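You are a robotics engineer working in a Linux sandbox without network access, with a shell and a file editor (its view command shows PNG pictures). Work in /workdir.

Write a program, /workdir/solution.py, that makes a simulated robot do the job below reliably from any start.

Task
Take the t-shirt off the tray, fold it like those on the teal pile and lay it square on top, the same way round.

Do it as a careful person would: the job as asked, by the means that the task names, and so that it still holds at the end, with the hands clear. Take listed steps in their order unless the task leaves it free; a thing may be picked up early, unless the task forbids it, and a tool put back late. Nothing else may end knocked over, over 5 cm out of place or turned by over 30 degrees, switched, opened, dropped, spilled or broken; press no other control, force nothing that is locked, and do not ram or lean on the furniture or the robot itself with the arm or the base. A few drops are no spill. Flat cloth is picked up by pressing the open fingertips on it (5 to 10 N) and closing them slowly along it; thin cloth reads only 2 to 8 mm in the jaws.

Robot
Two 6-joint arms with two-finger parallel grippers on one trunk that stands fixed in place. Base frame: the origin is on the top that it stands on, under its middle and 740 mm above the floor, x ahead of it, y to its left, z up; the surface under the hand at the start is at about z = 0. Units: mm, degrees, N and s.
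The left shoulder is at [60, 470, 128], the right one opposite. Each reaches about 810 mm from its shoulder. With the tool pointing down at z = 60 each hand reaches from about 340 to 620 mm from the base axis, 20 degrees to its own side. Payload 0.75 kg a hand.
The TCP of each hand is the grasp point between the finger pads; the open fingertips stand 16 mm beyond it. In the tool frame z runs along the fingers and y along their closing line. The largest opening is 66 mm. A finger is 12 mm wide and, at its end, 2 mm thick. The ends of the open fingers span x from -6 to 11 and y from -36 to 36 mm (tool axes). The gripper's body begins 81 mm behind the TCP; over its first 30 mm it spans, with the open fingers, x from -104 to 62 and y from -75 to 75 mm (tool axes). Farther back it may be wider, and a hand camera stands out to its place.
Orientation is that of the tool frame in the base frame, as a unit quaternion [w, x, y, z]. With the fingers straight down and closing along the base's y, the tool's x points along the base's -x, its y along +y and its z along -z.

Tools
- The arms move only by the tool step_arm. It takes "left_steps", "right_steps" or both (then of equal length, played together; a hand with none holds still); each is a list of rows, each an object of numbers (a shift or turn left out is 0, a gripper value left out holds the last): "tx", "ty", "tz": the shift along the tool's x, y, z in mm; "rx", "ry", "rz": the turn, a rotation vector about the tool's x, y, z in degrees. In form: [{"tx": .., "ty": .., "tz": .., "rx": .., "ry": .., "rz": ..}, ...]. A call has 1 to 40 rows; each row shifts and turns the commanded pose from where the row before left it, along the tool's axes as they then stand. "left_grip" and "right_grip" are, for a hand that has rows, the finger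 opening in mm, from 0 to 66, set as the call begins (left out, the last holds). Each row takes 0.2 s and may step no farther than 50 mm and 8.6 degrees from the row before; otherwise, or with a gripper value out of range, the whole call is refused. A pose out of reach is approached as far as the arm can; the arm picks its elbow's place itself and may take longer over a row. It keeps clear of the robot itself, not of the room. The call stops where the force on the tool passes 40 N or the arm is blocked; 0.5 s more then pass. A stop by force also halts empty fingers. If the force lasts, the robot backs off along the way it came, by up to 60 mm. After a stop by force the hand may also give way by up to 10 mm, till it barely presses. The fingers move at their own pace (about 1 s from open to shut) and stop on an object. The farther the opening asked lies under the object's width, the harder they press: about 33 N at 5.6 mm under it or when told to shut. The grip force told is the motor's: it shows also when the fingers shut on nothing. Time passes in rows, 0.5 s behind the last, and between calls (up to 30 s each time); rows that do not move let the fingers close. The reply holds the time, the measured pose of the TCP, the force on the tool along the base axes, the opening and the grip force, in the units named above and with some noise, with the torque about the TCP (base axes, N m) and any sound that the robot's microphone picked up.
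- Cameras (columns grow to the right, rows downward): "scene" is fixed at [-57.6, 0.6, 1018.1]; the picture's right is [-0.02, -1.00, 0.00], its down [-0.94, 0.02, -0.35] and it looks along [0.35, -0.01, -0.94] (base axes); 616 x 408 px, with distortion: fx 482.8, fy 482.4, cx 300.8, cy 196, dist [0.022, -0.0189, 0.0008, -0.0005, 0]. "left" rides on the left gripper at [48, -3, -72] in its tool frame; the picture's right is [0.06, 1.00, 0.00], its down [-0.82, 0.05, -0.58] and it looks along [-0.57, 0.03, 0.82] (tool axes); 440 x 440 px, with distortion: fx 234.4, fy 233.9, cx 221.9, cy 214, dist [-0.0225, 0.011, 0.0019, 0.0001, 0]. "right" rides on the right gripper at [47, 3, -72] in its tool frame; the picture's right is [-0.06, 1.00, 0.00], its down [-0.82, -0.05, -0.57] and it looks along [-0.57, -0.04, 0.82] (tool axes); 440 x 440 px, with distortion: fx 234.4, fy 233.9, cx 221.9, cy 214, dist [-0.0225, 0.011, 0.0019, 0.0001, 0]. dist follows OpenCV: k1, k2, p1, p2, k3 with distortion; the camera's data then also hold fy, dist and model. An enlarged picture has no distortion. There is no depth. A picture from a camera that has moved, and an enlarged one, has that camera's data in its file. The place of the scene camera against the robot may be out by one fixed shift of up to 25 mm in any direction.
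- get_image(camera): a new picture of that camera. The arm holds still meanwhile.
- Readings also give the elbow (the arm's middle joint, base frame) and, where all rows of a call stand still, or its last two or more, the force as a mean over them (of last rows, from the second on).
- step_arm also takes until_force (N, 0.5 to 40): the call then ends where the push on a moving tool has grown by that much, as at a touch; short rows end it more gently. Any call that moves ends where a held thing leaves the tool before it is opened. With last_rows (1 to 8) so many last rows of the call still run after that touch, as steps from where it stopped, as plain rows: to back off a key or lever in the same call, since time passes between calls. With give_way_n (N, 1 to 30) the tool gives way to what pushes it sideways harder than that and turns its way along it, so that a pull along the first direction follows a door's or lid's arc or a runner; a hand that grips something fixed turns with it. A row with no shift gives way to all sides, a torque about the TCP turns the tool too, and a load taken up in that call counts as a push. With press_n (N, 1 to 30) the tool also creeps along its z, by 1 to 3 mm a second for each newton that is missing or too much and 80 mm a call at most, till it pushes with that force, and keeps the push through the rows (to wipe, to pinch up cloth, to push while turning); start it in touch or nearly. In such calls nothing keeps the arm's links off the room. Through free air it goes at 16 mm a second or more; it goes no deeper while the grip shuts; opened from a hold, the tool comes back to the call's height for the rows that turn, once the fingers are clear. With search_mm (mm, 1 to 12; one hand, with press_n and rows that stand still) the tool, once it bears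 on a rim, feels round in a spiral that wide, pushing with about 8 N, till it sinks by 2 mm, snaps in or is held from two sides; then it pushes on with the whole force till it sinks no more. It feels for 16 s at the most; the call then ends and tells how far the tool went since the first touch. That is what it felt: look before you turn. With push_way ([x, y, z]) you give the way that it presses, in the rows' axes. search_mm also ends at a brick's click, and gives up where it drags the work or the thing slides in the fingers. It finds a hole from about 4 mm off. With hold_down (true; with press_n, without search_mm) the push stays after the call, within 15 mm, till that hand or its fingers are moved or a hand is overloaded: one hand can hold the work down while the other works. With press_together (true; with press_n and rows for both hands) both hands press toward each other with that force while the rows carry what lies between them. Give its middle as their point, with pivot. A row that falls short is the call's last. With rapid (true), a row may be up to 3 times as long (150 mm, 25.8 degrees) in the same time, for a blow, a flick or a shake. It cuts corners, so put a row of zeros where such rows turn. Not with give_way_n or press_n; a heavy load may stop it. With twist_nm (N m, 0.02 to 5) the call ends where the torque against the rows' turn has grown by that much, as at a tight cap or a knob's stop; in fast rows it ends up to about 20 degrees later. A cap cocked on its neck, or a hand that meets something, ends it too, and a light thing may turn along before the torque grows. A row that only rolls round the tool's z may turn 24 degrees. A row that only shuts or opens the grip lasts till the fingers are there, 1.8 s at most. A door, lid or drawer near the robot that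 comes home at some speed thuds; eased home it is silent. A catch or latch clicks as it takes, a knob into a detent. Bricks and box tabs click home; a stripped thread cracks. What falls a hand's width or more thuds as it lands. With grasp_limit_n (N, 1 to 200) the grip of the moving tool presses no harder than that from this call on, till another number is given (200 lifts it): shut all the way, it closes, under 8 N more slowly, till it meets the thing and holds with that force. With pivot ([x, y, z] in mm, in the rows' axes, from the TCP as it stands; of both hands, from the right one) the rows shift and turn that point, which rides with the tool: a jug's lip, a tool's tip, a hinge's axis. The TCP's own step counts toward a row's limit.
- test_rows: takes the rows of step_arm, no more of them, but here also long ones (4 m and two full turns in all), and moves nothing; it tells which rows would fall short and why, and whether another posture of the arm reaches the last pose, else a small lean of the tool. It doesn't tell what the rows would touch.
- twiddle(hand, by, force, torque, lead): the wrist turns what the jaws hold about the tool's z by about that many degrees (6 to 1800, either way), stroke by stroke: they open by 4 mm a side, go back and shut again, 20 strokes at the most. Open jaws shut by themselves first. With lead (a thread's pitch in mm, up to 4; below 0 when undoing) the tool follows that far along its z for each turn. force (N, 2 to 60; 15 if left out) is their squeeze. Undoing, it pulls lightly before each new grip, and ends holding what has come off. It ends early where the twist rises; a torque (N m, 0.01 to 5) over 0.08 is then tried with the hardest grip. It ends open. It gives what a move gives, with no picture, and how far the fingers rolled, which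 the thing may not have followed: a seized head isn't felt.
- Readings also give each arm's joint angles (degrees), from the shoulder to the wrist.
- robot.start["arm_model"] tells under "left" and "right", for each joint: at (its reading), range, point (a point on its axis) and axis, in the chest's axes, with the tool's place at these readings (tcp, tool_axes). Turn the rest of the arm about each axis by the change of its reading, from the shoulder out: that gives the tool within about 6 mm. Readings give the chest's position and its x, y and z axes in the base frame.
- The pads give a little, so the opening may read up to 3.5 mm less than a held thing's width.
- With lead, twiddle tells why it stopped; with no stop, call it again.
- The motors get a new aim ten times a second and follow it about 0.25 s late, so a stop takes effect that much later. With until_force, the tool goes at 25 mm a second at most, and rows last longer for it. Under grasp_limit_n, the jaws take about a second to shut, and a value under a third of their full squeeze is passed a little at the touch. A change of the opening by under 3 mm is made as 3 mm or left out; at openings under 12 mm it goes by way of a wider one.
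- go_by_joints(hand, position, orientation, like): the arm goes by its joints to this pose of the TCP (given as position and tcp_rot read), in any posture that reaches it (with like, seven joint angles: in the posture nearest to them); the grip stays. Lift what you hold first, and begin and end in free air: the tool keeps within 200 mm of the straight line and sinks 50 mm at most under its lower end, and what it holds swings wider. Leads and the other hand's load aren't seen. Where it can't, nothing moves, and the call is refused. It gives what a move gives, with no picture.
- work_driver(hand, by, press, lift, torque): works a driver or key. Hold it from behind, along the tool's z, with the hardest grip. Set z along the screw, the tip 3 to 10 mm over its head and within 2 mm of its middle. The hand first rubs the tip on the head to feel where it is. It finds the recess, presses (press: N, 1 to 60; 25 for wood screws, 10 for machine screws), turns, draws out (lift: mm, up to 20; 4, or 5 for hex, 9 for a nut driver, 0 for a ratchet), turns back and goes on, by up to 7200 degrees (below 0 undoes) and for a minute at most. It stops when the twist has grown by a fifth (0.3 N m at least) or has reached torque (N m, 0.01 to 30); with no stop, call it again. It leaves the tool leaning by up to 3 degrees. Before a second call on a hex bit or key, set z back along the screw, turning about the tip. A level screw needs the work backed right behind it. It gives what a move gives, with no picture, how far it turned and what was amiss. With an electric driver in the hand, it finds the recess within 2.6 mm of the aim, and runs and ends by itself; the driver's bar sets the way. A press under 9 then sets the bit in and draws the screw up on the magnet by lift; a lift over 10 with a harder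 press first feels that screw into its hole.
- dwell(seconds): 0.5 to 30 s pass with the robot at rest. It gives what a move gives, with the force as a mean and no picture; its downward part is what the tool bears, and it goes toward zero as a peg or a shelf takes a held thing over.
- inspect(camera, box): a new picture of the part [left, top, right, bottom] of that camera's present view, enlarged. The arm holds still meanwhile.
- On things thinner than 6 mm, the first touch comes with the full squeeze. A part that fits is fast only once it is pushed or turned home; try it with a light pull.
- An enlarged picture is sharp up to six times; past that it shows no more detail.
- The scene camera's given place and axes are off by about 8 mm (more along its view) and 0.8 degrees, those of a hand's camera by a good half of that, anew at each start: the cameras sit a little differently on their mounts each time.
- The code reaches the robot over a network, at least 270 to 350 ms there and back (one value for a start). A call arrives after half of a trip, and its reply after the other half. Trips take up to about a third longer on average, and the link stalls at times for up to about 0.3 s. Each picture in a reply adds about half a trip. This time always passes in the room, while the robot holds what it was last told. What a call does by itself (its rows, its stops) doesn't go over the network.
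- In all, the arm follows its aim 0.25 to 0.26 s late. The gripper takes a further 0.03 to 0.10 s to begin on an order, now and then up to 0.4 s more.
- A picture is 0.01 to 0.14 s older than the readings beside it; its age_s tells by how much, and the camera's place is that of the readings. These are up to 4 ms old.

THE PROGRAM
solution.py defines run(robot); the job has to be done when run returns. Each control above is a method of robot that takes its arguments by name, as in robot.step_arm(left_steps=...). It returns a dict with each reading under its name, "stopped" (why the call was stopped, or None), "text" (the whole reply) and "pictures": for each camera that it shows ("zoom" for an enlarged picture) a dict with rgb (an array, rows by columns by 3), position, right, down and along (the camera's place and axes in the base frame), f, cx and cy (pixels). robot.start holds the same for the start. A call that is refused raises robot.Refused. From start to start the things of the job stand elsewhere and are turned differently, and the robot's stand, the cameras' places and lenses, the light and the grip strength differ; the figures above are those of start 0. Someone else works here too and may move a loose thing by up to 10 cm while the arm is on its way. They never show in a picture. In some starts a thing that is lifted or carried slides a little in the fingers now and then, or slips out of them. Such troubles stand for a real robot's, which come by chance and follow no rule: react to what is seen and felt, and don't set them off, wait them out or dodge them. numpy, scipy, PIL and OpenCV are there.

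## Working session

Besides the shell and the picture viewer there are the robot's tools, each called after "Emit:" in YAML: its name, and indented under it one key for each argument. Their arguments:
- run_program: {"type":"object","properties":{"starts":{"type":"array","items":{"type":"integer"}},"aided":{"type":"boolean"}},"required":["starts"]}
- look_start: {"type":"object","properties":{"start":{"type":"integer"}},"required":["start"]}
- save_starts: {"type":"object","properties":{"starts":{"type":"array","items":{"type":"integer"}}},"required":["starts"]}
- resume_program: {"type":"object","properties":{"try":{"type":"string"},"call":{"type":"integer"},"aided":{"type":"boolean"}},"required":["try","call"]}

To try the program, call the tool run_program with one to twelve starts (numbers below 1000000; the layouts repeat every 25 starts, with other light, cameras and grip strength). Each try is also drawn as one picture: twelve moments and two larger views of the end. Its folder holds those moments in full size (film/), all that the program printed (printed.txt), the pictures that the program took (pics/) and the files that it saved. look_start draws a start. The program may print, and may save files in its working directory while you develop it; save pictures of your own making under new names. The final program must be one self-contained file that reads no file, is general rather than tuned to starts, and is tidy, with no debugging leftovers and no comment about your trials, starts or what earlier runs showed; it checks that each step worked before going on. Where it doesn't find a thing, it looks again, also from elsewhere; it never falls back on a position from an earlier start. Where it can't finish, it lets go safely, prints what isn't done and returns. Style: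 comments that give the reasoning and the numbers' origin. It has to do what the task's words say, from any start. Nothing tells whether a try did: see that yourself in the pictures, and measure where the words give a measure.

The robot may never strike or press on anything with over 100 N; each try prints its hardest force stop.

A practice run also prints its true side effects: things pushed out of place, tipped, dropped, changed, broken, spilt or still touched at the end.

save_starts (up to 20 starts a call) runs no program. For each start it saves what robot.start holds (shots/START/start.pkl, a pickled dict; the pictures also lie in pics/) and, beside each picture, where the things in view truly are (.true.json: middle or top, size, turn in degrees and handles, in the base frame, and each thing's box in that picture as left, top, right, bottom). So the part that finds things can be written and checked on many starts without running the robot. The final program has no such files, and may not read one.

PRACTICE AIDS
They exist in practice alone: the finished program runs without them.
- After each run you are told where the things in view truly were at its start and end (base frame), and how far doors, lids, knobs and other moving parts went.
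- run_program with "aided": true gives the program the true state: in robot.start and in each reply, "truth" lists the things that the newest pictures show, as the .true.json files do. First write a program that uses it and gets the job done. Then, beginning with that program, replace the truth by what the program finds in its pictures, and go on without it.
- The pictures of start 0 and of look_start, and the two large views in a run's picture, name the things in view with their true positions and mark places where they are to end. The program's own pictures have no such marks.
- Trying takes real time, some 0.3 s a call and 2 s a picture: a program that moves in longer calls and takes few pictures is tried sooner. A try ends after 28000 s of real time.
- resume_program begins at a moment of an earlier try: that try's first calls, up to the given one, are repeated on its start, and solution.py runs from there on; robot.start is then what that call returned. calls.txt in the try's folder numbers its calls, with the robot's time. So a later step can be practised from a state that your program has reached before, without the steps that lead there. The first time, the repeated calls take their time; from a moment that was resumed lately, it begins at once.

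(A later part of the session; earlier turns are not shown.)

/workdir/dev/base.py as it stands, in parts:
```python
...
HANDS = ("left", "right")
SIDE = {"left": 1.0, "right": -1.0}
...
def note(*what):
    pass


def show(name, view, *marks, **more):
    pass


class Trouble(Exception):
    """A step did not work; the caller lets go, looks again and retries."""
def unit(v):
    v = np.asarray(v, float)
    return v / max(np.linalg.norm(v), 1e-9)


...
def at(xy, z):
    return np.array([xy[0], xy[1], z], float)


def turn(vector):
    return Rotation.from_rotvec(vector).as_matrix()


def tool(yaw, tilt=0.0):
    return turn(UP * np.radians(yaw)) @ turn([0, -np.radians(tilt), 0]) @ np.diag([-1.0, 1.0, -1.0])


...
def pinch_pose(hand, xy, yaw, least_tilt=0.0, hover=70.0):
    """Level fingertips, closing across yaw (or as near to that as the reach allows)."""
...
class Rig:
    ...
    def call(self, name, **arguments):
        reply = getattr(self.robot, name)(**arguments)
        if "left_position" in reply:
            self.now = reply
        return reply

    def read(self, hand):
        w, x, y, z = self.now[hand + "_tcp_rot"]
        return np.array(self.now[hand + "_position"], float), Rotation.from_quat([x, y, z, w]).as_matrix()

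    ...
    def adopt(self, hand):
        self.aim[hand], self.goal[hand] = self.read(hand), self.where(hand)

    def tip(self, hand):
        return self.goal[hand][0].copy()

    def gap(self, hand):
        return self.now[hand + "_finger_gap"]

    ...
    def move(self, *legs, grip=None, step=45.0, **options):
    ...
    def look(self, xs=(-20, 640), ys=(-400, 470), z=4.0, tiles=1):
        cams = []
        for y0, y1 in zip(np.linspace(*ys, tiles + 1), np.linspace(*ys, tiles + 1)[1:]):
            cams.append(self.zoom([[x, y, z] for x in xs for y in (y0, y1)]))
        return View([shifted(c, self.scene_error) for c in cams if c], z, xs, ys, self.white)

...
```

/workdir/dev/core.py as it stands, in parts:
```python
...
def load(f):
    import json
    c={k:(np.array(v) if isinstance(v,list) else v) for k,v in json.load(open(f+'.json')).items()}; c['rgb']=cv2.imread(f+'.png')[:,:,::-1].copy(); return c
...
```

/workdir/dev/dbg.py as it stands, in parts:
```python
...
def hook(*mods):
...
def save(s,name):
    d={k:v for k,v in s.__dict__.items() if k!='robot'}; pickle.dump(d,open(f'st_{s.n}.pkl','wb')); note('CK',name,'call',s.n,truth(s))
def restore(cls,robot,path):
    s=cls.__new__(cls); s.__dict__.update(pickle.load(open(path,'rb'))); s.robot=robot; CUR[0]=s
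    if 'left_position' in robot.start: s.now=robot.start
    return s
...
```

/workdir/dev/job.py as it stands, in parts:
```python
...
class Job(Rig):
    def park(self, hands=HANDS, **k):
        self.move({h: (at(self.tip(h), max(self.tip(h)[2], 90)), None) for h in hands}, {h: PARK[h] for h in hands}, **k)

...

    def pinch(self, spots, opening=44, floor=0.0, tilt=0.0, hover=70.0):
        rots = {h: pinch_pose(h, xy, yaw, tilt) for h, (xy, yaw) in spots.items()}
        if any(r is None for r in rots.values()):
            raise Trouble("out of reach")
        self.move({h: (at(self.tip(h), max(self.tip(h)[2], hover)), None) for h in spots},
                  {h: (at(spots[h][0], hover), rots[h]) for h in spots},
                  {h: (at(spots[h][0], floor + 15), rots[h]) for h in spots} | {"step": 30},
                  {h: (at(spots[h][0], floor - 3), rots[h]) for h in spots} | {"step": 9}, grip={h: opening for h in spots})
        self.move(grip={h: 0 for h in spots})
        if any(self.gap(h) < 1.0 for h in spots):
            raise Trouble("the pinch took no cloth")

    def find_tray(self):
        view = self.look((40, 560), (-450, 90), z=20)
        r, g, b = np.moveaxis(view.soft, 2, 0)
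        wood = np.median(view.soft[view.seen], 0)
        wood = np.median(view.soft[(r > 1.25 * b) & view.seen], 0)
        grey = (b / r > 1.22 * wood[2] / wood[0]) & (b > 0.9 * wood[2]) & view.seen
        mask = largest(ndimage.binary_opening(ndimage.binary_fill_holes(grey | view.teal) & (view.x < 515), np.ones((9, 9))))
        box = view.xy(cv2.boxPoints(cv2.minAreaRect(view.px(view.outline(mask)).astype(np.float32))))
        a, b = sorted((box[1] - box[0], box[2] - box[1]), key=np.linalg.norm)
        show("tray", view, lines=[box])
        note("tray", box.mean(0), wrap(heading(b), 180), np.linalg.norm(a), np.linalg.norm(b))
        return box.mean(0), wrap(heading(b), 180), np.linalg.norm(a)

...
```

```bash
cd /workdir && cat dev/dbg.py && cat dev/sheet.py && cat solution.py && ls runs | tail -20 && ls runs/013_start22 runs/013_start22/dbg && cat runs/013_start22/log.txt
```

```text
"""development hooks: logging, drawings, checkpoints"""
import os,time,pickle,glob,numpy as np,cv2
T0=time.time(); CUR=[None]
np.set_printoptions(precision=1,suppress=True,linewidth=200)
def start_no(): return int(os.getcwd().split('start')[-1].split('_')[0])
def note(*a):
    r=CUR[0]
    with open('log.txt','a') as f: print(f"[{r.n} {r.now['clock']:.0f}s {time.time()-T0:.0f}r]" if r else '',*a,file=f)
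def show(name,view,*marks,lines=(),mask=None):
    os.makedirs('dbg',exist_ok=True); r=CUR[0]; stem=f'dbg/{r.n:03d}_{name}'
    im=view.rgb*(110/max(np.median(view.rgb[view.seen]),1e-3)); im=np.clip(im,0,255).astype(np.uint8).copy()
    pickle.dump(dict(rgb=np.clip(view.rgb*(1 if view.rgb.max()>20 else 100),0,255).astype(np.uint8),x0=view.x0,y0=view.y0,truth=r.truth,tips={h:r.tip(h) for h in r.goal},scale=1 if view.rgb.max()>20 else 100),open(stem+'.pkl','wb'))
    P=lambda p:tuple(int(v) for v in view.px(np.asarray(p,float)[:2]))
    for a in range(-100,700,100):
        for b in range(-600,900,100): cv2.drawMarker(im,P([a,b]),(255,255,255) if b else (0,0,0),0,6)
    if mask is not None: cv2.drawContours(im,cv2.findContours(mask.astype(np.uint8),cv2.RETR_EXTERNAL,1)[0],-1,(255,0,255),1)
    for l in lines: cv2.polylines(im,[np.int32(view.px(np.asarray(l)[:,:2]).round())],True,(255,255,0),1)
    for m in marks: cv2.circle(im,P(m),7,(255,0,0),2)
    for t in r.truth or []:
        if t['name']=='teal t-shirt':
            for s,p in zip('HHSSN',t['own_corners']+[t['neck']]):
                if p[2]<70: cv2.putText(im,s,(P(p)[0]-6,P(p)[1]+6),0,.6,(255,255,255),2)
    cv2.imwrite(stem+'.png',im[:,:,::-1])
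def hook(*mods):
    for m in mods: m.note=note; m.show=show
    Rig=mods[0].Rig; old=Rig.call; init=Rig.__init__
    def __init__(s,robot):
        s.n=0; s.truth=robot.start.get('truth'); CUR[0]=s; init(s,robot)
    def call(s,name,**k):
        r=old(s,name,**k); s.n+=1
        if r.get('truth'): s.truth=r['truth']
        if name=='step_arm':
            x=[l for l in r['text'].split('\n') if not l.startswith(('left_','right_','chest','clock')) and 'joints allow' not in l]
            note('  ',*[f"{h[0]} {s.where(h)[0]} F{np.array(r[h+'_contact_force'])} g{r[h+'_finger_gap']}/{r[h+'_finger_force']:.0f}" for h in ('left','right') if h+'_steps' in k],*x)
        return r
    Rig.__init__=__init__; Rig.call=call
def save(s,name):
    d={k:v for k,v in s.__dict__.items() if k!='robot'}; pickle.dump(d,open(f'st_{s.n}.pkl','wb')); note('CK',name,'call',s.n,truth(s))
def restore(cls,robot,path):
    s=cls.__new__(cls); s.__dict__.update(pickle.load(open(path,'rb'))); s.robot=robot; CUR[0]=s
    if 'left_position' in robot.start: s.now=robot.start
    return s
def truth(s):
    t=[t for t in s.truth or [] if t['name']=='teal t-shirt']
    return str({k:t[0].get(k) for k in ('own_corners','neck','lies_open','top_z')}).replace('.0','') if t else ''
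import sys,glob,cv2,numpy as np,os
pat=sys.argv[2] if len(sys.argv)>2 else '*'
H=int(sys.argv[3]) if len(sys.argv)>3 else 400
fs=[]
for r in sys.argv[1].split(','):
  for run in sorted(glob.glob(f'/workdir/runs/{r}*' if '_' not in r else f'/workdir/runs/{r}')):
    fs+=sorted(set(f for p in pat.split(',') for f in glob.glob(f'{run}/{p}.png' if '/' in p else f'{run}/pics/{p}.png')))
fs=[f for f in fs if not os.path.basename(f).startswith('000_')]
rows=[];cur=[];w=0
for f in fs:
    im=cv2.imread(f); im=cv2.resize(im,(int(im.shape[1]*H/im.shape[0]),H),interpolation=cv2.INTER_AREA)
    im=cv2.convertScaleAbs(im,alpha=min(1.6,135/np.percentile(im,70)))
    cv2.putText(im,f.split('start')[1].split('/')[0]+':'+os.path.basename(f)[:-4],(4,16),0,.55,(0,255,255),2)
    if w+im.shape[1]>1850: rows.append(cur);cur=[];w=0
    cur.append(im);w+=im.shape[1]
rows.append(cur); rows=[np.hstack(r) for r in rows]; W=max(r.shape[1] for r in rows)
cv2.imwrite('/workdir/v.png',np.vstack([np.pad(r,((0,0),(0,W-r.shape[1]),(0,0))) for r in rows]))
import sys; sys.path.insert(0,'/workdir/dev')
import base,job,dbg
from job import *
dbg.hook(base,job)
def run(robot):
    j=dbg.restore(Job,robot,'/workdir/runs/012_start22/st_43.pkl')
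    W=lambda x,z,w:{h:([x,SIDE[h]*w,z],tool(-SIDE[h]*70)) for h in HANDS}
    j.move(W(140,25,240)); j.move(grip={'left':50}); 
    j.pinch({'left':(np.array([418,100.]),-80)})
    j.move({'left':(at(j.tip('left'),100),None),'right':(at(j.tip('right'),100),None)},W(400,430,245),{'rows':2}); dbg.show('hang',j.look()); dbg.save(j,'hang')
    j.move(W(480,400,245),W(480,330,245),W(190,60,245),W(170,12,245)); j.move(grip={h:44 for h in HANDS}); j.park()
    dbg.show('flat',j.look(tiles=2)); dbg.save(j,'flat')
010_start9
011_start1
011_start12
011_start13
011_start15
011_start18
011_start21
011_start22
011_start24
011_start28
011_start3
011_start7
011_start9
012_start13
012_start15
012_start18
012_start22
012_start28
012_start9
013_start22
runs/013_start22:
calls.txt
dbg
film
film.png
log.txt
pics
printed.txt
solution.py
st_49.pkl
st_54.pkl

runs/013_start22/dbg:
049_hang.pkl
049_hang.png
054_flat.pkl
054_flat.png
[44 95s 239r]    l [146.5 239.9  27.1] F[ 0.  -0.7  4.6] g2.1/9 r [ 143.4 -236.2   30.5] F[0.  0.7 4. ] g4.8/33
[45 97s 251r]    l [146.  239.4  25.1] F[ 0.4 -1.8  0. ] g50.4/0
[46 100s 268r]    l [422.4  99.8   6.5] F[ 1.7 -2.1 10.3] g44.7/1
[47 102s 278r]    l [421.9  99.3   6.2] F[-1.3  0.6  8.6] g2.4/33
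[48 106s 301r]    l [404.8 237.9 414.9] F[ 0.5 -1.5 -3.8] g2.1/33 r [ 404.1 -237.2  415.8] F[3.6 3.5 1.6] g4.8/33
[49 106s 303r] CK hang call 49 {'own_corners': [[383, -194, 108], [411, 129, 68], [406, 261, 401], [409, -246, 388]], 'neck': [464, 16, 315], 'lies_open': 0.19, 'top_z': 429}
[50 111s 326r]    l [175.1 242.7  15.4] F[ 0.4 -1.5  4.7] g2.1/33 r [ 173.8 -243.9   17.9] F[0.  1.8 4.2] g4.8/33
[51 113s 333r]    l [174.5 243.   13.7] F[-0.2  0.4  0.8] g44.1/0 r [ 173.  -244.7   15.9] F[0.6 1.7 3.7] g43.8/0
[52 116s 338r]    l [296.9 520.7 239.6] F[-4.9 -1.5 -5.3] g44.1/0 r [ 295.1 -515.6  235.4] F[-6.1  2.4 -5.3] g43.8/0
[54 116s 339r] CK flat call 54 {'own_corners': [[458, -203, 14], [491, 132, 3], [175, 254, 6], [195, -260, 13]], 'neck': [288, 6, 6], 'lies_open': 0.66, 'top_z': 32}
```

```bash
cd /workdir && python3 dev/sheet.py 012_start22,013 'dbg/*diag*,dbg/*hang,dbg/*flat' 450
```

```text
(no output)
```

View /workdir/v.png

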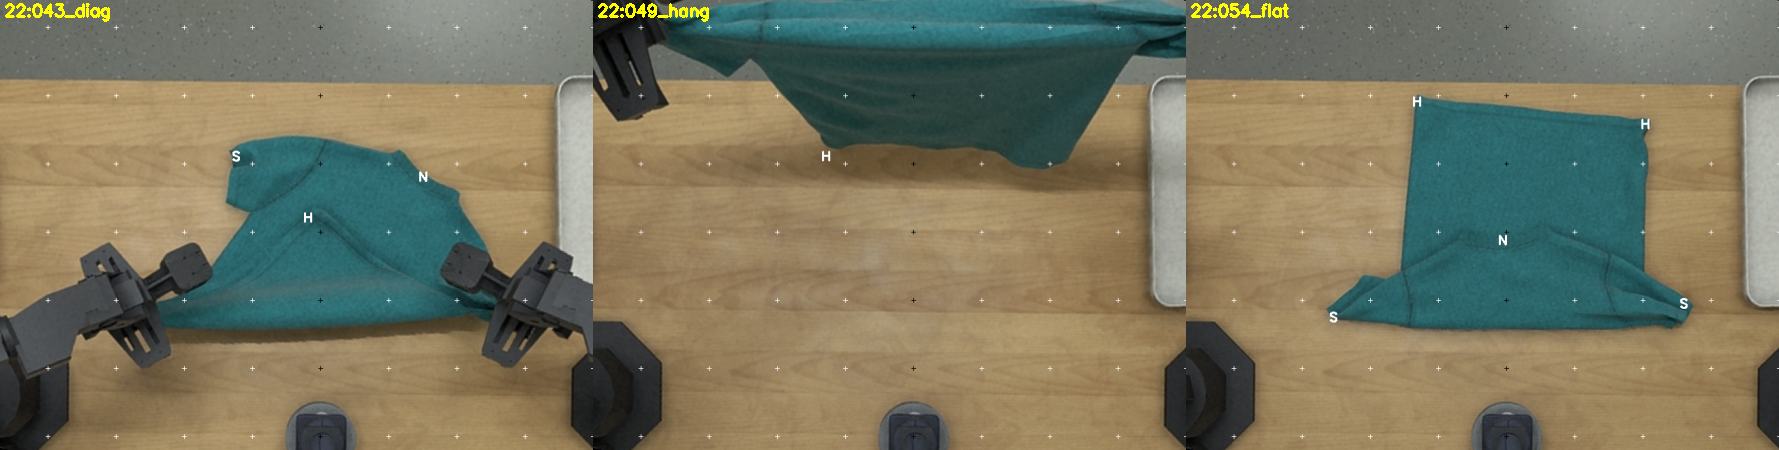

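View /workdir/start0/pics/000_scene.png

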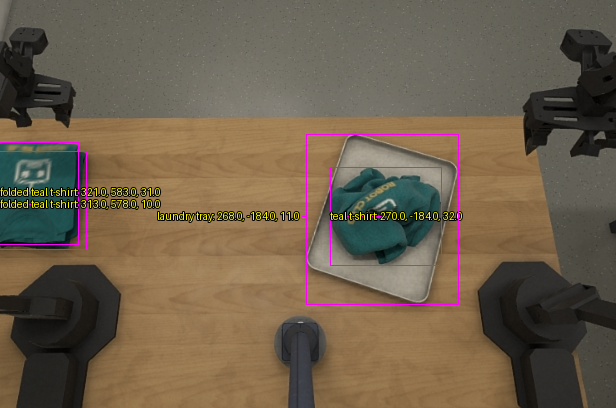

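```bash
cd /workdir && python3 -c "
import pickle,numpy as np
s=pickle.load(open('shots/0/start.pkl','rb'))
m=s['arm_model']['left']
for j in (m['joints'] if 'joints' in m else m): print(j)
"
cat > solution.py <<'E'
import sys; sys.path.insert(0,'/workdir/dev')
import base,job,dbg
from job import *
dbg.hook(base,job)
def run(robot):
    j=dbg.restore(Job,robot,'/workdir/runs/013_start22/st_54.pkl')
    W=lambda x,z,w:{h:([x,SIDE[h]*w,z],tool(-SIDE[h]*70)) for h in HANDS}
    j.pinch({'left':(np.array([473,118.]),-50),'right':(np.array([443,-186.]),50)})
    w=150
    j.move({'left':(at(j.tip('left'),100),None),'right':(at(j.tip('right'),100),None)},W(350,300,w),W(380,520,w),{'rows':2}); dbg.show('hang',j.look()); dbg.save(j,'hang')
    j.move(W(540,500,w),W(550,400,w),W(480,230,w),W(330,80,w),W(110,40,w),W(85,10,w)); j.move(grip={h:44 for h in HANDS}); j.park()
    dbg.show('flat',j.look(tiles=2)); dbg.save(j,'flat')
E
```

```text
at
range
point
axis
slides
tcp
tool_axes
```

Emit:
resume_program:
  try: "013_start22"
  call: 54
  aided: true

```text
start 22: the program ran to its end; ended at 146 s after 9 calls; force stops 0; side effects: none; picture: runs/014_start22/film.png
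truly, at the start (base frame, mm): teal t-shirt middle [306.0, -166.0, 32.0], its own corners (two of the hem, then the upper outer ends) [[411.0, -208.0, 6.0], [303.0, -106.0, 5.0], [306.0, -125.0, 24.0], [348.0, -245.0, 5.0]], the middle of its top edge [237.0, -151.0, 9.0], 21% lying open; folded teal t-shirt middle [321.0, 583.0, 31.0], turned 91.0 degrees; folded teal t-shirt middle [313.0, 578.0, 10.0], turned 89.0 degrees; laundry tray middle [304.0, -167.0, 11.0], turned 95.0 degrees
truly, at the end (base frame, mm): teal t-shirt middle [307.0, 14.0, 4.0], its own corners (two of the hem, then the upper outer ends) [[74.0, -146.0, 16.0], [90.0, 145.0, 20.0], [426.0, 188.0, 12.0], [444.0, -154.0, 23.0]], the middle of its top edge [524.0, 26.0, 2.0], 92% lying open; folded teal t-shirt middle [321.0, 583.0, 31.0], turned 91.0 degrees; folded teal t-shirt middle [313.0, 578.0, 10.0], turned 89.0 degrees; laundry tray middle [359.0, -469.0, 11.0], turned 92.0 degrees
```

```bash
cd /workdir && python3 -c "
import pickle,numpy as np
s=pickle.load(open('shots/0/start.pkl','rb'))
m=s['arm_model']['left']
print(m['range'])
"; cat runs/014_start22/log.txt; python3 dev/sheet.py 014 'dbg/*hang,dbg/*flat' 660
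```

```text
[[-175.0, 175.0], [-104.0, 70.0], [0.0, 0.0], [2.0, 178.0], [-175.0, 175.0], [-105.0, 126.0], [-175.0, 175.0]]
[55 121s 111r]    l [477.3 118.7   6.1] F[ 4.9 -3.7 14.9] g44.1/0 r [ 447.6 -187.8    6.3] F[ 1.3 -0.2 15. ] g43.8/0
[56 127s 136r]    l [475.7 116.    5.7] F[-0.4 -1.7 11.1] g3.6/33 r [ 445.6 -181.7    6.4] F[ 0.1  2.5 12.3] g3.3/8
[57 132s 158r]    l [385.7 139.2 507.4] F[ 1.1 -4.2  1.2] g3.3/33 r [ 386.3 -143.2  506.6] F[2.3 4.1 3.1] g3.0/6
[58 132s 160r] CK hang call 58 {'own_corners': [[388, -148, 506], [387, 140, 509], [410, 159, 143], [420, -165, 119]], 'neck': [380, 22, 45], 'lies_open': 0.12, 'top_z': 532}
[59 139s 188r]    l [ 92.7 151.9  12.1] F[ 1.2 -2.2  4.3] g3.3/33 r [  93.  -145.    10.8] F[0.4 2.1 4.9] g3.0/6
[60 141s 198r]    l [ 92.3 152.   11.5] F[ 0.4 -1.8 -0.2] g43.5/0 r [  92.  -146.4    8.9] F[-0.1  0.1  2.9] g44.4/0
[61 145s 206r]    l [297.7 515.8 240.4] F[-5.6 -2.7 -4.9] g43.5/0 r [ 296.4 -522.1  233.6] F[-4.7  2.1 -5.1] g44.4/0
[63 145s 207r] CK flat call 63 {'own_corners': [[74, -146, 16], [90, 145, 20], [426, 188, 12], [444, -154, 23]], 'neck': [524, 26, 2], 'lies_open': 0.92, 'top_z': 28}
```

View /workdir/v.png

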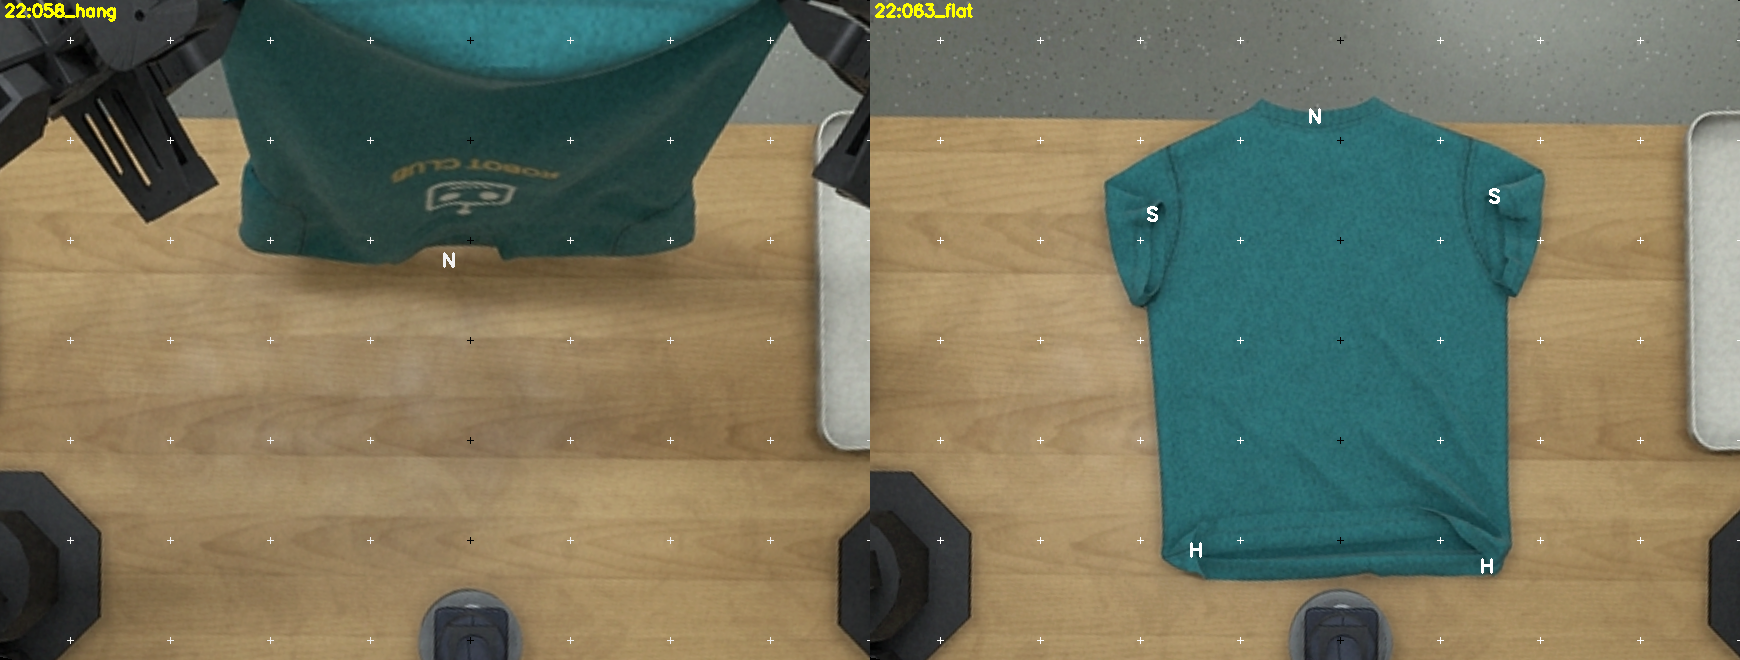

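```bash
cd /workdir && ls runs/014_start22/pics runs/014_start22/film; python3 -c "
import cv2,pickle,numpy as np
d=pickle.load(open('runs/014_start22/dbg/063_flat.pkl','rb'))
im=d['rgb'][:,:,::-1]
a=im[490:600,270:670]; b=im[80:320,220:690]
a=cv2.resize(a,None,fx=3,fy=3,interpolation=cv2.INTER_CUBIC); b=cv2.resize(b,(1200,int(240*1200/470)),interpolation=cv2.INTER_CUBIC)
cv2.imwrite('v.png',cv2.convertScaleAbs(np.vstack([b,a]),alpha=1.8))
"
```

```text
runs/014_start22/film:
00_93s.png
01_100s.png
02_100s.png
03_106s.png
04_113s.png
05_113s.png
06_121s.png
07_121s.png
08_132s.png
09_139s.png
10_139s.png
11_146s.png

runs/014_start22/pics:
074_zoom.json
074_zoom.png
080_zoom.json
080_zoom.png
085_zoom.json
085_zoom.png
086_zoom.json
086_zoom.png
```

View /workdir/v.png

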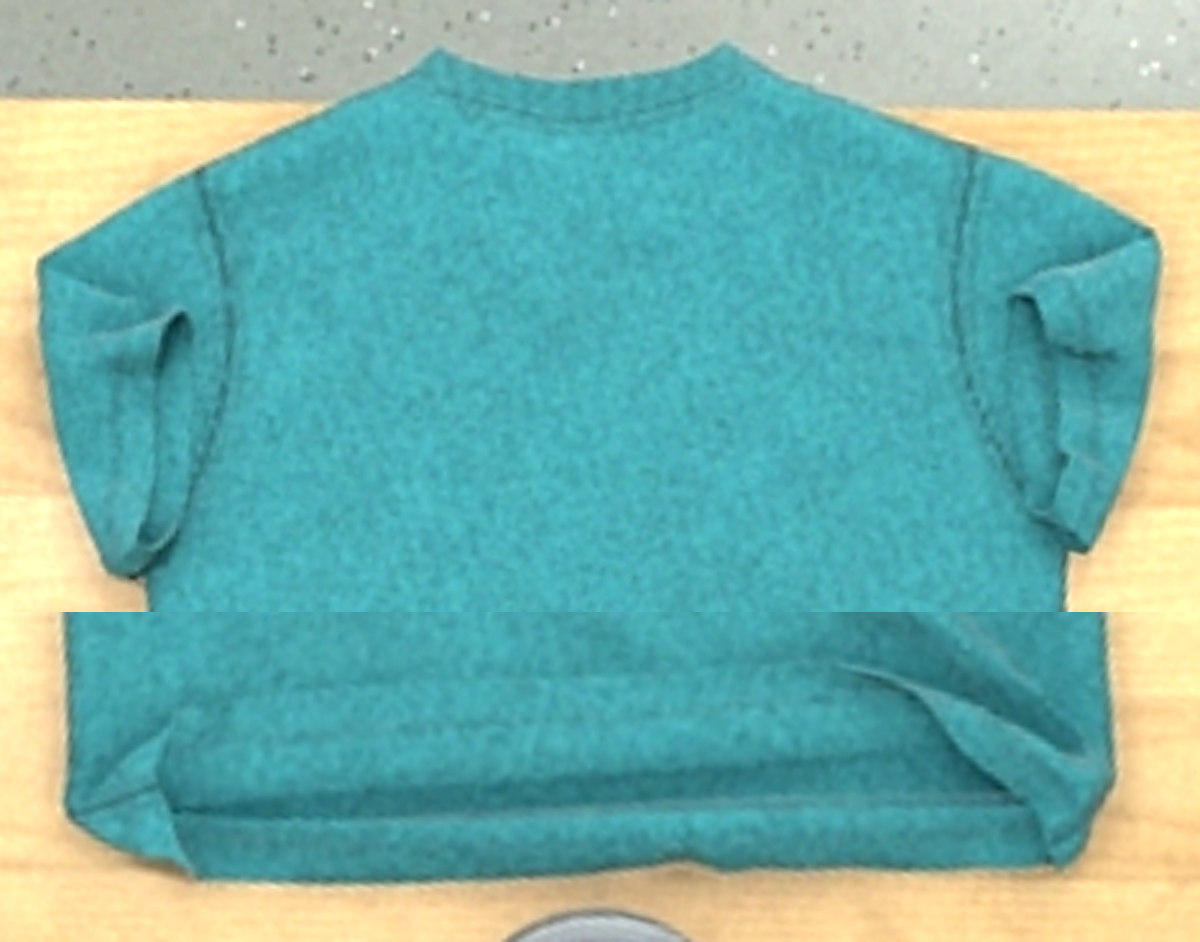

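```bash
cd /workdir && cat > solution.py <<'E'
import sys; sys.path.insert(0,'/workdir/dev')
import base,job,dbg
from job import *
dbg.hook(base,job)
def run(robot):
    j=dbg.restore(Job,robot,'/workdir/runs/014_start22/st_63.pkl')
    O=np.array([541,22.]); U=unit([-1,-0.035]); V=np.array([U[1],-U[0]])
    P=lambda u,v:O+u*U+v*V
    def over(h,u,v,line=100):
        s=SIDE[h]
        j.pinch({h:(P(u,s*v),-s*90)},opening=36,tilt=30)
        r=v-line
        j.move(*[{h:(at(P(u,s*(line+r*np.cos(a))),14+0.8*r*np.sin(a)),tool(-s*90,30*(1-a/np.pi)))} for a in np.linspace(0,np.pi,7)[1:]],step=30)
        j.move(grip={h:30}); j.park([h])
    over('left',140,195); dbg.show('a',j.look())
    over('left',450,160); dbg.show('b',j.look())
    over('right',450,160); dbg.show('c',j.look())
    over('right',140,195); dbg.show('d',j.look()); dbg.save(j,'sides')
E
```

```text
(no output)
```

Emit:
resume_program:
  try: "014_start22"
  call: 63
  aided: true

```text
start 22: the program crashed; ended at 171 s after 7 calls; force stops 1, the hardest at 48 N; side effects: club shirt is still touched; picture: runs/015_start22/film.png
truly, at the start (base frame, mm): teal t-shirt middle [306.0, -166.0, 32.0], its own corners (two of the hem, then the upper outer ends) [[411.0, -208.0, 6.0], [303.0, -106.0, 5.0], [306.0, -125.0, 24.0], [348.0, -245.0, 5.0]], the middle of its top edge [237.0, -151.0, 9.0], 21% lying open; folded teal t-shirt middle [321.0, 583.0, 31.0], turned 91.0 degrees; folded teal t-shirt middle [313.0, 578.0, 10.0], turned 89.0 degrees; laundry tray middle [304.0, -167.0, 11.0], turned 95.0 degrees
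truly, at the end (base frame, mm): teal t-shirt middle [311.0, -12.0, 6.0], its own corners (two of the hem, then the upper outer ends) [[71.0, -143.0, 13.0], [104.0, 145.0, 13.0], [424.0, 0.0, 9.0], [444.0, -154.0, 23.0]], the middle of its top edge [523.0, 26.0, 2.0], 75% lying open; laundry tray middle [359.0, -469.0, 11.0], turned 92.0 degrees
Traceback (most recent call last):
  File "solution.py", line 16, in run
    over('left',450,160); dbg.show('b',j.look())
    ~~~~^^^^^^^^^^^^^^^^
  File "solution.py", line 11, in over
    j.pinch({h:(P(u,s*v),-s*90)},opening=36,tilt=30)
    ~~~~~~~^^^^^^^^^^^^^^^^^^^^^^^^^^^^^^^^^^^^^^^^^
  File "/workdir/dev/job.py", line 18, in pinch
    self.move({h: (at(self.tip(h), max(self.tip(h)[2], hover)), None) for h in spots},
    ~~~~~~~~~^^^^^^^^^^^^^^^^^^^^^^^^^^^^^^^^^^^^^^^^^^^^^^^^^^^^^^^^^^^^^^^^^^^^^^^^^
  File "/workdir/dev/base.py", line 274, in move
    raise Trouble(reply["stopped"] or "an arm fell short of its way")
base.Trouble: stopped in row 18 (left hand): the force on the tool passed its limit at 48 N (the readings are from after the stop); the commanded pose is now the measured one
```

```bash
cd /workdir && cat runs/015_start22/log.txt; python3 dev/sheet.py 015 'dbg/*' 460
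```

```text
[64 150s 96r]    l [399.3 210.8  10.1] F[-0.1  1.9 13.9] g36.3/1
[65 156s 118r]    l [399.8 210.1  10.1] F[-1.4  1.2 13.3] g5.1/8
[66 159s 132r]    l [402.9  26.1  13.7] F[-9.5 12.6  3.4] g5.1/8
[67 162s 145r]    l [403.3  25.8  12.2] F[ 6.7 -9.1  2.2] g29.7/0
[68 165s 154r]    l [303.  518.3 232.4] F[ 0.8  1.3 -4.6] g30.0/0
[70 171s 160r]    l [ 88.  166.7   4.9] F[ 0.   1.1 -0.3] g35.7/0 stops so far: 1, the hardest at 48 N stopped in row 18 (left hand): the force on the tool passed its limit at 48 N (the readings are from after the stop); the commanded pose is now the measured one
```

View /workdir/v.png

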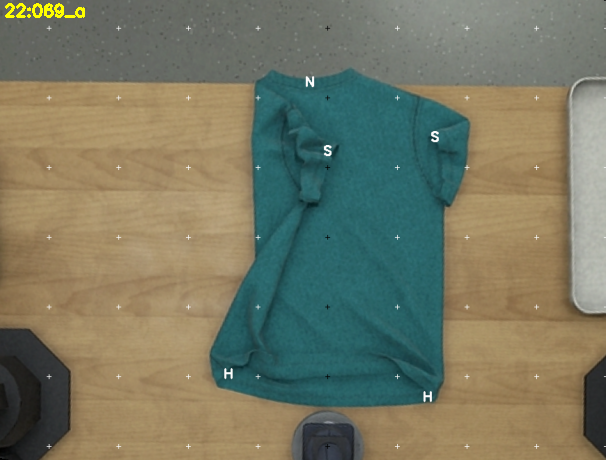

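```bash
cd /workdir && cat > solution.py <<'E'
import sys; sys.path.insert(0,'/workdir/dev')
import base,job,dbg
from job import *
dbg.hook(base,job)
def run(robot):
    j=dbg.restore(Job,robot,'/workdir/runs/014_start22/st_63.pkl')
    O=np.array([541,22.]); U=unit([-1,-0.035]); V=np.array([U[1],-U[0]])
    P=lambda u,v:O+u*U+v*V
    def pinch(h,xy,yaw,opening,tilt):
        rot=pinch_pose(h,xy,yaw,tilt)
        j.move({h:(at(xy,70),rot)},{h:(at(xy,16),rot),'step':25},grip={h:opening})
        j.move({h:j.goal[h],'rows':4},press_n=5); dbg.note(j.now['text'][-400:])
        j.move({h:j.goal[h],'rows':6},grip={h:0},press_n=5)
        j.move({h:j.goal[h]})
        j.adopt(h)
    def over(h,u,v,line=112):
        s=SIDE[h]
        pinch(h,P(u,s*v),-s*90,36,30)
        r=v-line
        j.move(*[{h:(at(P(u,s*(line+r*np.cos(a))),18+0.8*r*np.sin(a)),tool(-s*90,30*(1-a/np.pi)))} for a in np.linspace(0,np.pi,7)[1:]],step=30)
        dbg.note('goal',j.tip(h))
        j.move(grip={h:30}); j.park([h])
    over('left',450,160); dbg.show('a',j.look())
    over('left',140,195); dbg.show('b',j.look())
    over('right',450,-0+160); dbg.show('c',j.look())
    over('right',140,195); dbg.show('d',j.look()); dbg.save(j,'sides')
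E
```

```text
(no output)
```

Emit:
resume_program:
  try: "014_start22"
  call: 63
  aided: true

```text
start 22: the program ran to its end; ended at 232 s after 32 calls; force stops 0; side effects: none; picture: runs/016_start22/film.png
truly, at the start (base frame, mm): teal t-shirt middle [306.0, -166.0, 32.0], its own corners (two of the hem, then the upper outer ends) [[411.0, -208.0, 6.0], [303.0, -106.0, 5.0], [306.0, -125.0, 24.0], [348.0, -245.0, 5.0]], the middle of its top edge [237.0, -151.0, 9.0], 21% lying open; folded teal t-shirt middle [321.0, 583.0, 31.0], turned 91.0 degrees; folded teal t-shirt middle [313.0, 578.0, 10.0], turned 89.0 degrees; laundry tray middle [304.0, -167.0, 11.0], turned 95.0 degrees
truly, at the end (base frame, mm): teal t-shirt middle [301.0, 11.0, 8.0], its own corners (two of the hem, then the upper outer ends) [[90.0, -66.0, 4.0], [89.0, 58.0, 24.0], [405.0, 23.0, 15.0], [425.0, 5.0, 18.0]], the middle of its top edge [521.0, 25.0, 2.0], 56% lying open; folded teal t-shirt middle [321.0, 583.0, 31.0], turned 91.0 degrees; folded teal t-shirt middle [313.0, 578.0, 10.0], turned 89.0 degrees; laundry tray middle [359.0, -469.0, 11.0], turned 92.0 degrees
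```

```bash
cd /workdir && cut -c1-200 runs/016_start22/log.txt | grep -v '^\(left_\|right_\|chest\|[a-z_]*: \)' ; python3 dev/sheet.py 016 'dbg/*' 350
```

```text
[64 150s 3r]    l [ 89.3 166.6  17.3] F[ 0.6 -0.5  5.6] g36.3/0
[65 151s 5r]    l [ 88.8 165.7  13.2] F[ 1.4 -0.7  5.6] g36.3/0
[65 151s 5r] -3.5, 0.7, -2.5]
left joints allow a turn about the tool's z of: [150.0, -200.0]
[66 158s 25r]    l [ 89.1 162.6   7.2] F[ 0.7  5.2 11. ] g2.4/32
[67 159s 29r]    l [ 89.1 162.5   7.2] F[0.8 5.  7.7] g2.4/33
[68 161s 40r]    l [87.8 72.  15.2] F[-0.2  8.5  3.6] g2.4/33
[68 161s 40r] goal [89.  70.2 18. ]
[69 163s 48r]    l [87.9 71.6 15.1] F[ 1.4 -0.6  0.6] g29.4/0
[70 167s 55r]    l [295.6 515.8 234.5] F[-6.4 -1.5 -4.5] g29.4/0
[72 171s 59r]    l [393.5 212.4  15.7] F[1.4 0.1 3.7] g35.4/0
[73 173s 65r]    l [393.8 208.8  10.4] F[0.1 3.  8.1] g35.4/0
[73 173s 65r] .5, 0.4]
left joints allow a turn about the tool's z of: [80.0, -270.0]
[74 180s 91r]    l [395.2 207.5  10.3] F[0.3 1.5 8.7] g6.0/4
[75 181s 95r]    l [395.2 207.5  10.3] F[0.5 1.8 8.9] g6.0/4
[76 184s 108r]    l [397.2  49.5  14.5] F[-8.  11.1  6.1] g3.9/33
[76 184s 108r] goal [400.1  46.1  18. ]
[77 186s 118r]    l [397.3  49.   14.7] F[-2.1  1.7 -0.6] g29.7/0
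[78 190s 126r]    l [303.3 516.3 229.3] F[ 1.6 -0.7 -4.4] g29.7/0
[80 195s 131r]    r [ 100.1 -150.9   17.6] F[1.8 0.3 4. ] g36.3/0
[81 196s 135r]    r [ 100.  -150.1   14. ] F[ 2.4 -0.2  5.1] g36.3/0
[81 196s 135r] : [2.4, -0.2, 5.1]
right joints allow a turn about the tool's z of: [210.0, -140.0]
[82 200s 147r]    r [  99.9 -147.5    9.5] F[ 0.9 -6.5  7.8] g2.1/33
[83 201s 151r]    r [  99.9 -147.3    9.5] F[ 1.  -5.2  8.5] g2.1/33
[84 203s 159r]    r [ 94.5 -61.   15. ] F[ 0.2 -8.7  1.4] g2.1/33
[84 203s 159r] goal [ 93.5 -57.7  18. ]
[85 205s 165r]    r [ 93.6 -60.3  13.8] F[-0.4 -8.6  1.4] g30.0/0
[86 208s 172r]    r [ 299.7 -516.1  235.2] F[-6.6  1.4 -4.6] g30.3/0
[88 213s 175r]    r [ 407.2 -177.5   15.9] F[ 1.5 -0.6  3.8] g36.3/0
[89 215s 181r]    r [ 408.  -174.8   12.2] F[-3.1 -4.2  9.5] g36.0/0
[89 215s 181r] -4.2, 9.5]
right joints allow a turn about the tool's z of: [260.0, -80.0]
[90 221s 209r]    r [ 408.5 -172.7   11.5] F[-0.1 -1.5  9.8] g6.0/5
[91 222s 215r]    r [ 408.5 -172.7   11.5] F[ 0.9 -2.   8.6] g6.0/5
[92 226s 236r]    r [400.4 -15.4  13.1] F[-10.  -13.7   3.7] g6.0/4
[92 226s 236r] goal [402.1 -11.9  18. ]
[93 227s 248r]    r [400.2 -13.5  12.4] F[3.1 2.7 5.6] g29.7/0
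[94 231s 255r]    r [ 302.9 -517.2  232.1] F[ 1.1 -0.2 -4.8] g30.0/0
[95 231s 256r] CK sides call 95 {'own_corners': [[90, -66, 4], [89, 58, 24], [405, 23, 15], [425, 5, 18]], 'neck': [521, 25, 2], 'lies_open': 0.56, 'top_z': 39}
```

View /workdir/v.png

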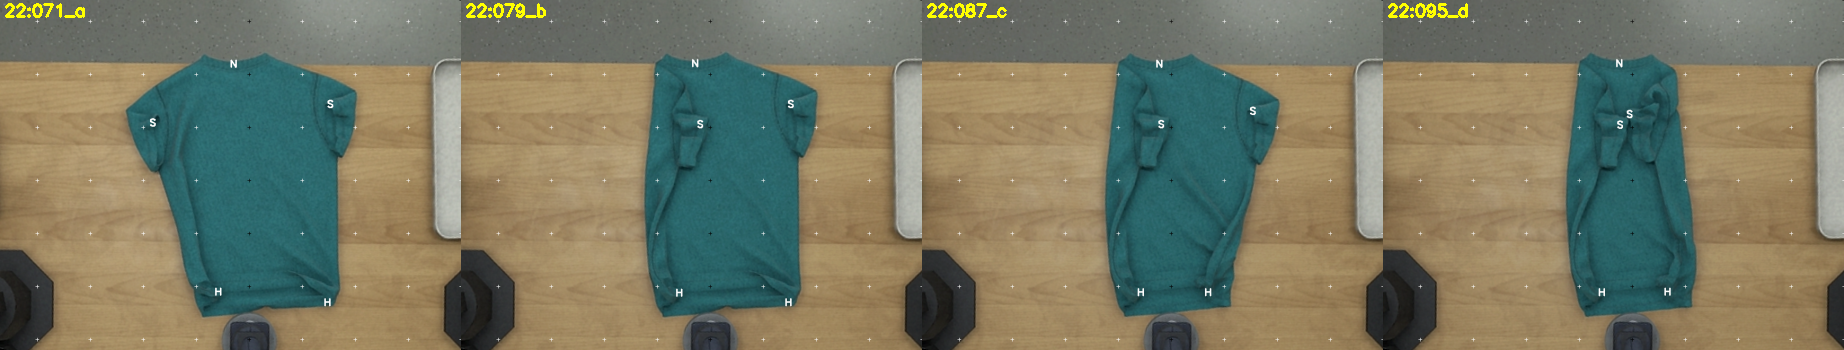

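```bash
cd /workdir && python3 - <<'E'
import re
s=open('dev/job.py').read()
a=s.index('    def pinch('); b=s.index('    def find_tray')
s=s[:a]+'''    def pinch(self, spots, opening=44, floor=0.0, tilt=0.0, hover=70.0):
        rots = {h: pinch_pose(h, xy, yaw, tilt) for h, (xy, yaw) in spots.items()}
        if any(r is None for r in rots.values()):
            raise Trouble("out of reach")
        self.move({h: (at(self.tip(h), max(self.tip(h)[2], hover)), None) for h in spots},
                  {h: (at(spots[h][0], hover), rots[h]) for h in spots},
                  {h: (at(spots[h][0], floor + 13) - 4 * rots[h][:, 2] * [1, 1, 0], rots[h]) for h in spots} | {"step": 25},
                  grip={h: opening for h in spots})
        self.move({"rows": 6}, grip={h: opening for h in spots}, press_n=5)
        self.move({"rows": 6}, grip={h: 0 for h in spots}, press_n=5)
        for h in spots:
            self.adopt(h)
        if any(self.gap(h) < 1.0 for h in spots):
            raise Trouble("the pinch took no cloth")

'''+s[b:]
open('dev/job.py','w').write(s)
E
cat > solution.py <<'E'
import sys; sys.path.insert(0,'/workdir/dev')
import base,job,dbg
from job import *
dbg.hook(base,job)
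def run(robot):
    j=dbg.restore(Job,robot,'/workdir/runs/016_start22/st_95.pkl')
    j.pinch({'left':(np.array([82,80.]),-90),'right':(np.array([86,-78.]),90)},opening=40,tilt=30)
    W=lambda x,z,t=30:{h:([x,10*(x-84)/400+SIDE[h]*80,z],tool(-SIDE[h]*90,t)) for h in HANDS}
    j.move(W(110,60),W(200,150),W(285,180),W(380,140),W(460,70),W(485,35),step=35)
    j.move(grip={h:30 for h in HANDS}); j.park()
    dbg.show('half',j.look()); dbg.save(j,'half')
E
```

```text
(no output)
```

Emit:
resume_program:
  try: "016_start22"
  call: 95
  aided: true

```text
start 22: the program ran to its end; ended at 256 s after 7 calls; force stops 0; side effects: none; picture: runs/017_start22/film.png
truly, at the start (base frame, mm): teal t-shirt middle [306.0, -166.0, 32.0], its own corners (two of the hem, then the upper outer ends) [[411.0, -208.0, 6.0], [303.0, -106.0, 5.0], [306.0, -125.0, 24.0], [348.0, -245.0, 5.0]], the middle of its top edge [237.0, -151.0, 9.0], 21% lying open; folded teal t-shirt middle [321.0, 583.0, 31.0], turned 91.0 degrees; folded teal t-shirt middle [313.0, 578.0, 10.0], turned 89.0 degrees; laundry tray middle [304.0, -167.0, 11.0], turned 95.0 degrees
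truly, at the end (base frame, mm): teal t-shirt middle [392.0, 18.0, 15.0], its own corners (two of the hem, then the upper outer ends) [[466.0, -37.0, 36.0], [498.0, 82.0, 26.0], [412.0, 29.0, 15.0], [433.0, 9.0, 17.0]], the middle of its top edge [525.0, 33.0, 1.0], 30% lying open; folded teal t-shirt middle [321.0, 583.0, 31.0], turned 91.0 degrees; folded teal t-shirt middle [313.0, 578.0, 10.0], turned 89.0 degrees; laundry tray middle [359.0, -469.0, 11.0], turned 92.0 degrees
```

```bash
cd /workdir && cut -c1-200 runs/017_start22/log.txt ; python3 dev/sheet.py 016,017 'dbg/*_d,dbg/*half' 660
```

```text
[96 236s 283r]    l [78.6 82.2 12.7] F[0.  0.4 6.6] g39.9/0 r [ 84.6 -81.9  13.8] F[-0.4  1.   4.7] g39.9/0
[97 238s 291r]    l [78.6 81.3 11.3] F[0.3 3.7 9.1] g39.6/0 r [ 84.7 -80.3  10.9] F[-0.1 -4.9  9.2] g39.9/0
[98 245s 329r]    l [78.1 79.3 10.4] F[-1.   3.8  8.5] g3.3/11 r [ 86.2 -78.6  10.4] F[ 0.4 -3.1  9.8] g3.6/7
[99 250s 349r]    l [480.3  93.2  25.7] F[-8.4  4.3  1.7] g3.3/11 r [476.4 -69.2  24.2] F[-9.9 -5.8  1.7] g2.1/32
[100 251s 355r]    l [482.2  93.4  26.7] F[-5.8  3.4  1.4] g30.0/0 r [476.8 -69.   24.4] F[-9.5 -6.   1. ] g30.0/0
[101 255s 363r]    l [303.5 518.1 227. ] F[ 1.7  1.  -4.2] g30.3/0 r [ 302.9 -514.5  230.8] F[ 0.8  0.  -4.7] g30.0/0
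[102 255s 364r] CK half call 102 {'own_corners': [[466, -37, 36], [498, 82, 26], [412, 29, 15], [433, 9, 17]], 'neck': [525, 33, 1], 'lies_open': 0.3, 'top_z': 53}
```

View /workdir/v.png

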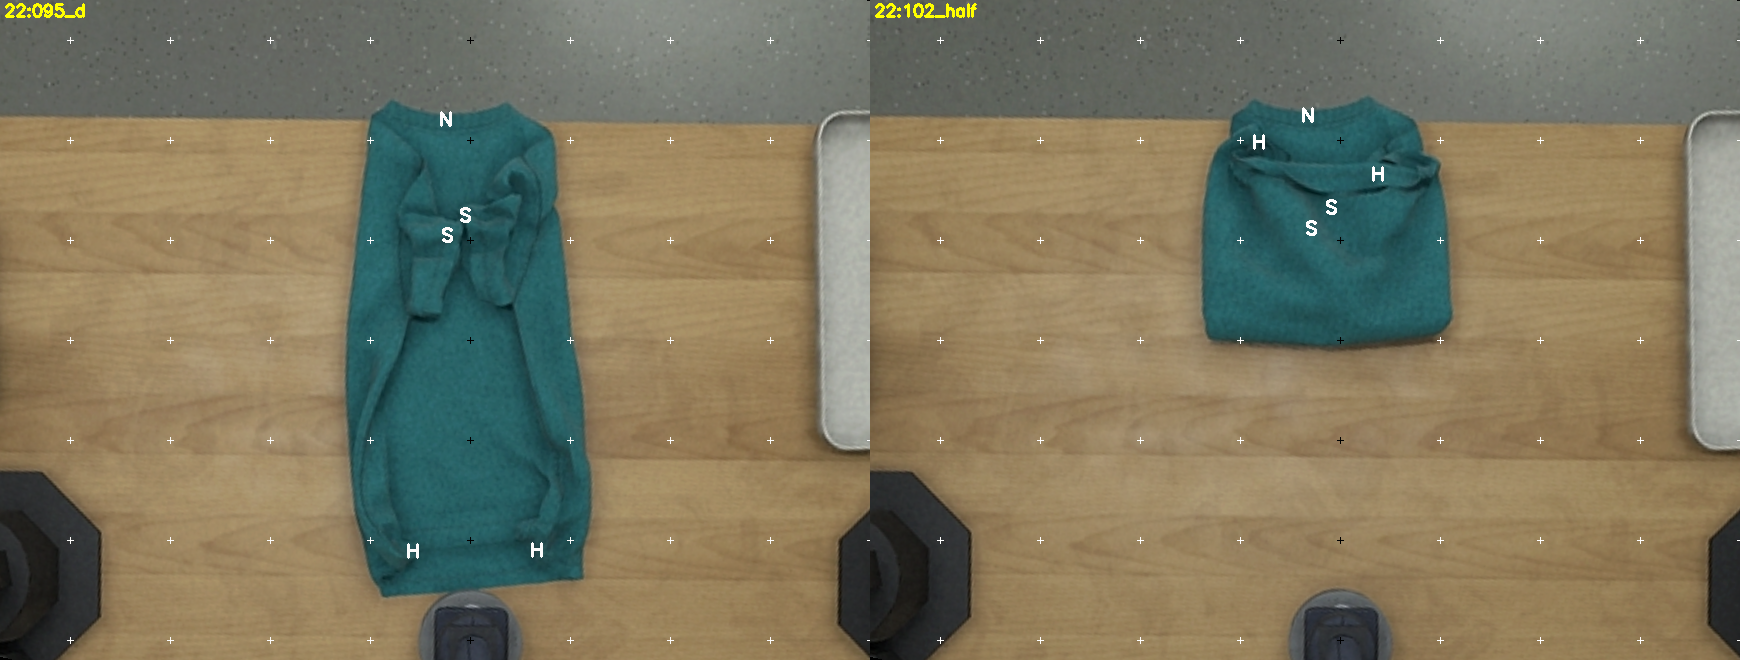

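```bash
cd /workdir && cat > solution.py <<'E'
import sys; sys.path.insert(0,'/workdir/dev')
import base,job,dbg
from job import *
dbg.hook(base,job)
def run(robot):
    j=dbg.restore(Job,robot,'/workdir/runs/017_start22/st_102.pkl')
    R=lambda t:turn([0,-np.radians(t),0])@tool(-90)
    L=lambda x,y,z,t,**k:{'left':([x,y,z],R(t))}|k
    j.move(L(280,12,90,40),L(280,12,30,40),L(285,12,16,40,step=10),L(325,12,16,40,step=12),grip={'left':50})
    dbg.show('in',j.look())
    j.move({'rows':6},grip={'left':0})
    j.move(L(340,12,80,30),L(420,12,220,0),L(400,12,320,0),step=35); dbg.show('up',j.look()); dbg.save(j,'up')
    j.move(L(330,300,330,0),L(200,583,320,0),{'rows':2},step=35)
    j.move(L(200,583,275,0),L(290,583,200,-10),L(380,583,120,-25),L(415,583,68,-40),step=25)
    j.move(grip={'left':40})
    j.move(L(470,583,110,-40),L(470,583,200,0),L(420,583,330,0))
    dbg.show('pile',j.look((100,600),(350,800),z=50)); j.call('get_image',camera='left');j.move(L(420,300,330,0)); dbg.show('pile',j.look((100,600),(350,800),z=50));  dbg.save(j,'pile'); dbg.note(j.truth)
E
```

```text
(no output)
```

Emit:
resume_program:
  try: "017_start22"
  call: 102
  aided: true

```text
start 22: the program crashed; ended at 261 s after 1 calls; force stops 1, the hardest at 40 N; side effects: none; picture: runs/018_start22/film.png
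truly, at the start (base frame, mm): teal t-shirt middle [306.0, -166.0, 32.0], its own corners (two of the hem, then the upper outer ends) [[411.0, -208.0, 6.0], [303.0, -106.0, 5.0], [306.0, -125.0, 24.0], [348.0, -245.0, 5.0]], the middle of its top edge [237.0, -151.0, 9.0], 21% lying open; folded teal t-shirt middle [321.0, 583.0, 31.0], turned 91.0 degrees; folded teal t-shirt middle [313.0, 578.0, 10.0], turned 89.0 degrees; laundry tray middle [304.0, -167.0, 11.0], turned 95.0 degrees
truly, at the end (base frame, mm): teal t-shirt middle [392.0, 18.0, 15.0], its own corners (two of the hem, then the upper outer ends) [[466.0, -37.0, 36.0], [498.0, 82.0, 26.0], [412.0, 29.0, 15.0], [433.0, 9.0, 17.0]], the middle of its top edge [525.0, 33.0, 1.0], 30% lying open; laundry tray middle [359.0, -469.0, 11.0], turned 92.0 degrees
Traceback (most recent call last):
  File "solution.py", line 9, in run
    j.move(L(280,12,90,40),L(280,12,30,40),L(285,12,16,40,step=10),L(325,12,16,40,step=12),grip={'left':50})
    ~~~~~~^^^^^^^^^^^^^^^^^^^^^^^^^^^^^^^^^^^^^^^^^^^^^^^^^^^^^^^^^^^^^^^^^^^^^^^^^^^^^^^^^^^^^^^^^^^^^^^^^^
  File "/workdir/dev/base.py", line 274, in move
    raise Trouble(reply["stopped"] or "an arm fell short of its way")
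base.Trouble: stopped in row 20 (left hand): the force on the tool passed its limit at 40 N (the readings are from after the stop); the commanded pose is now the measured one
```

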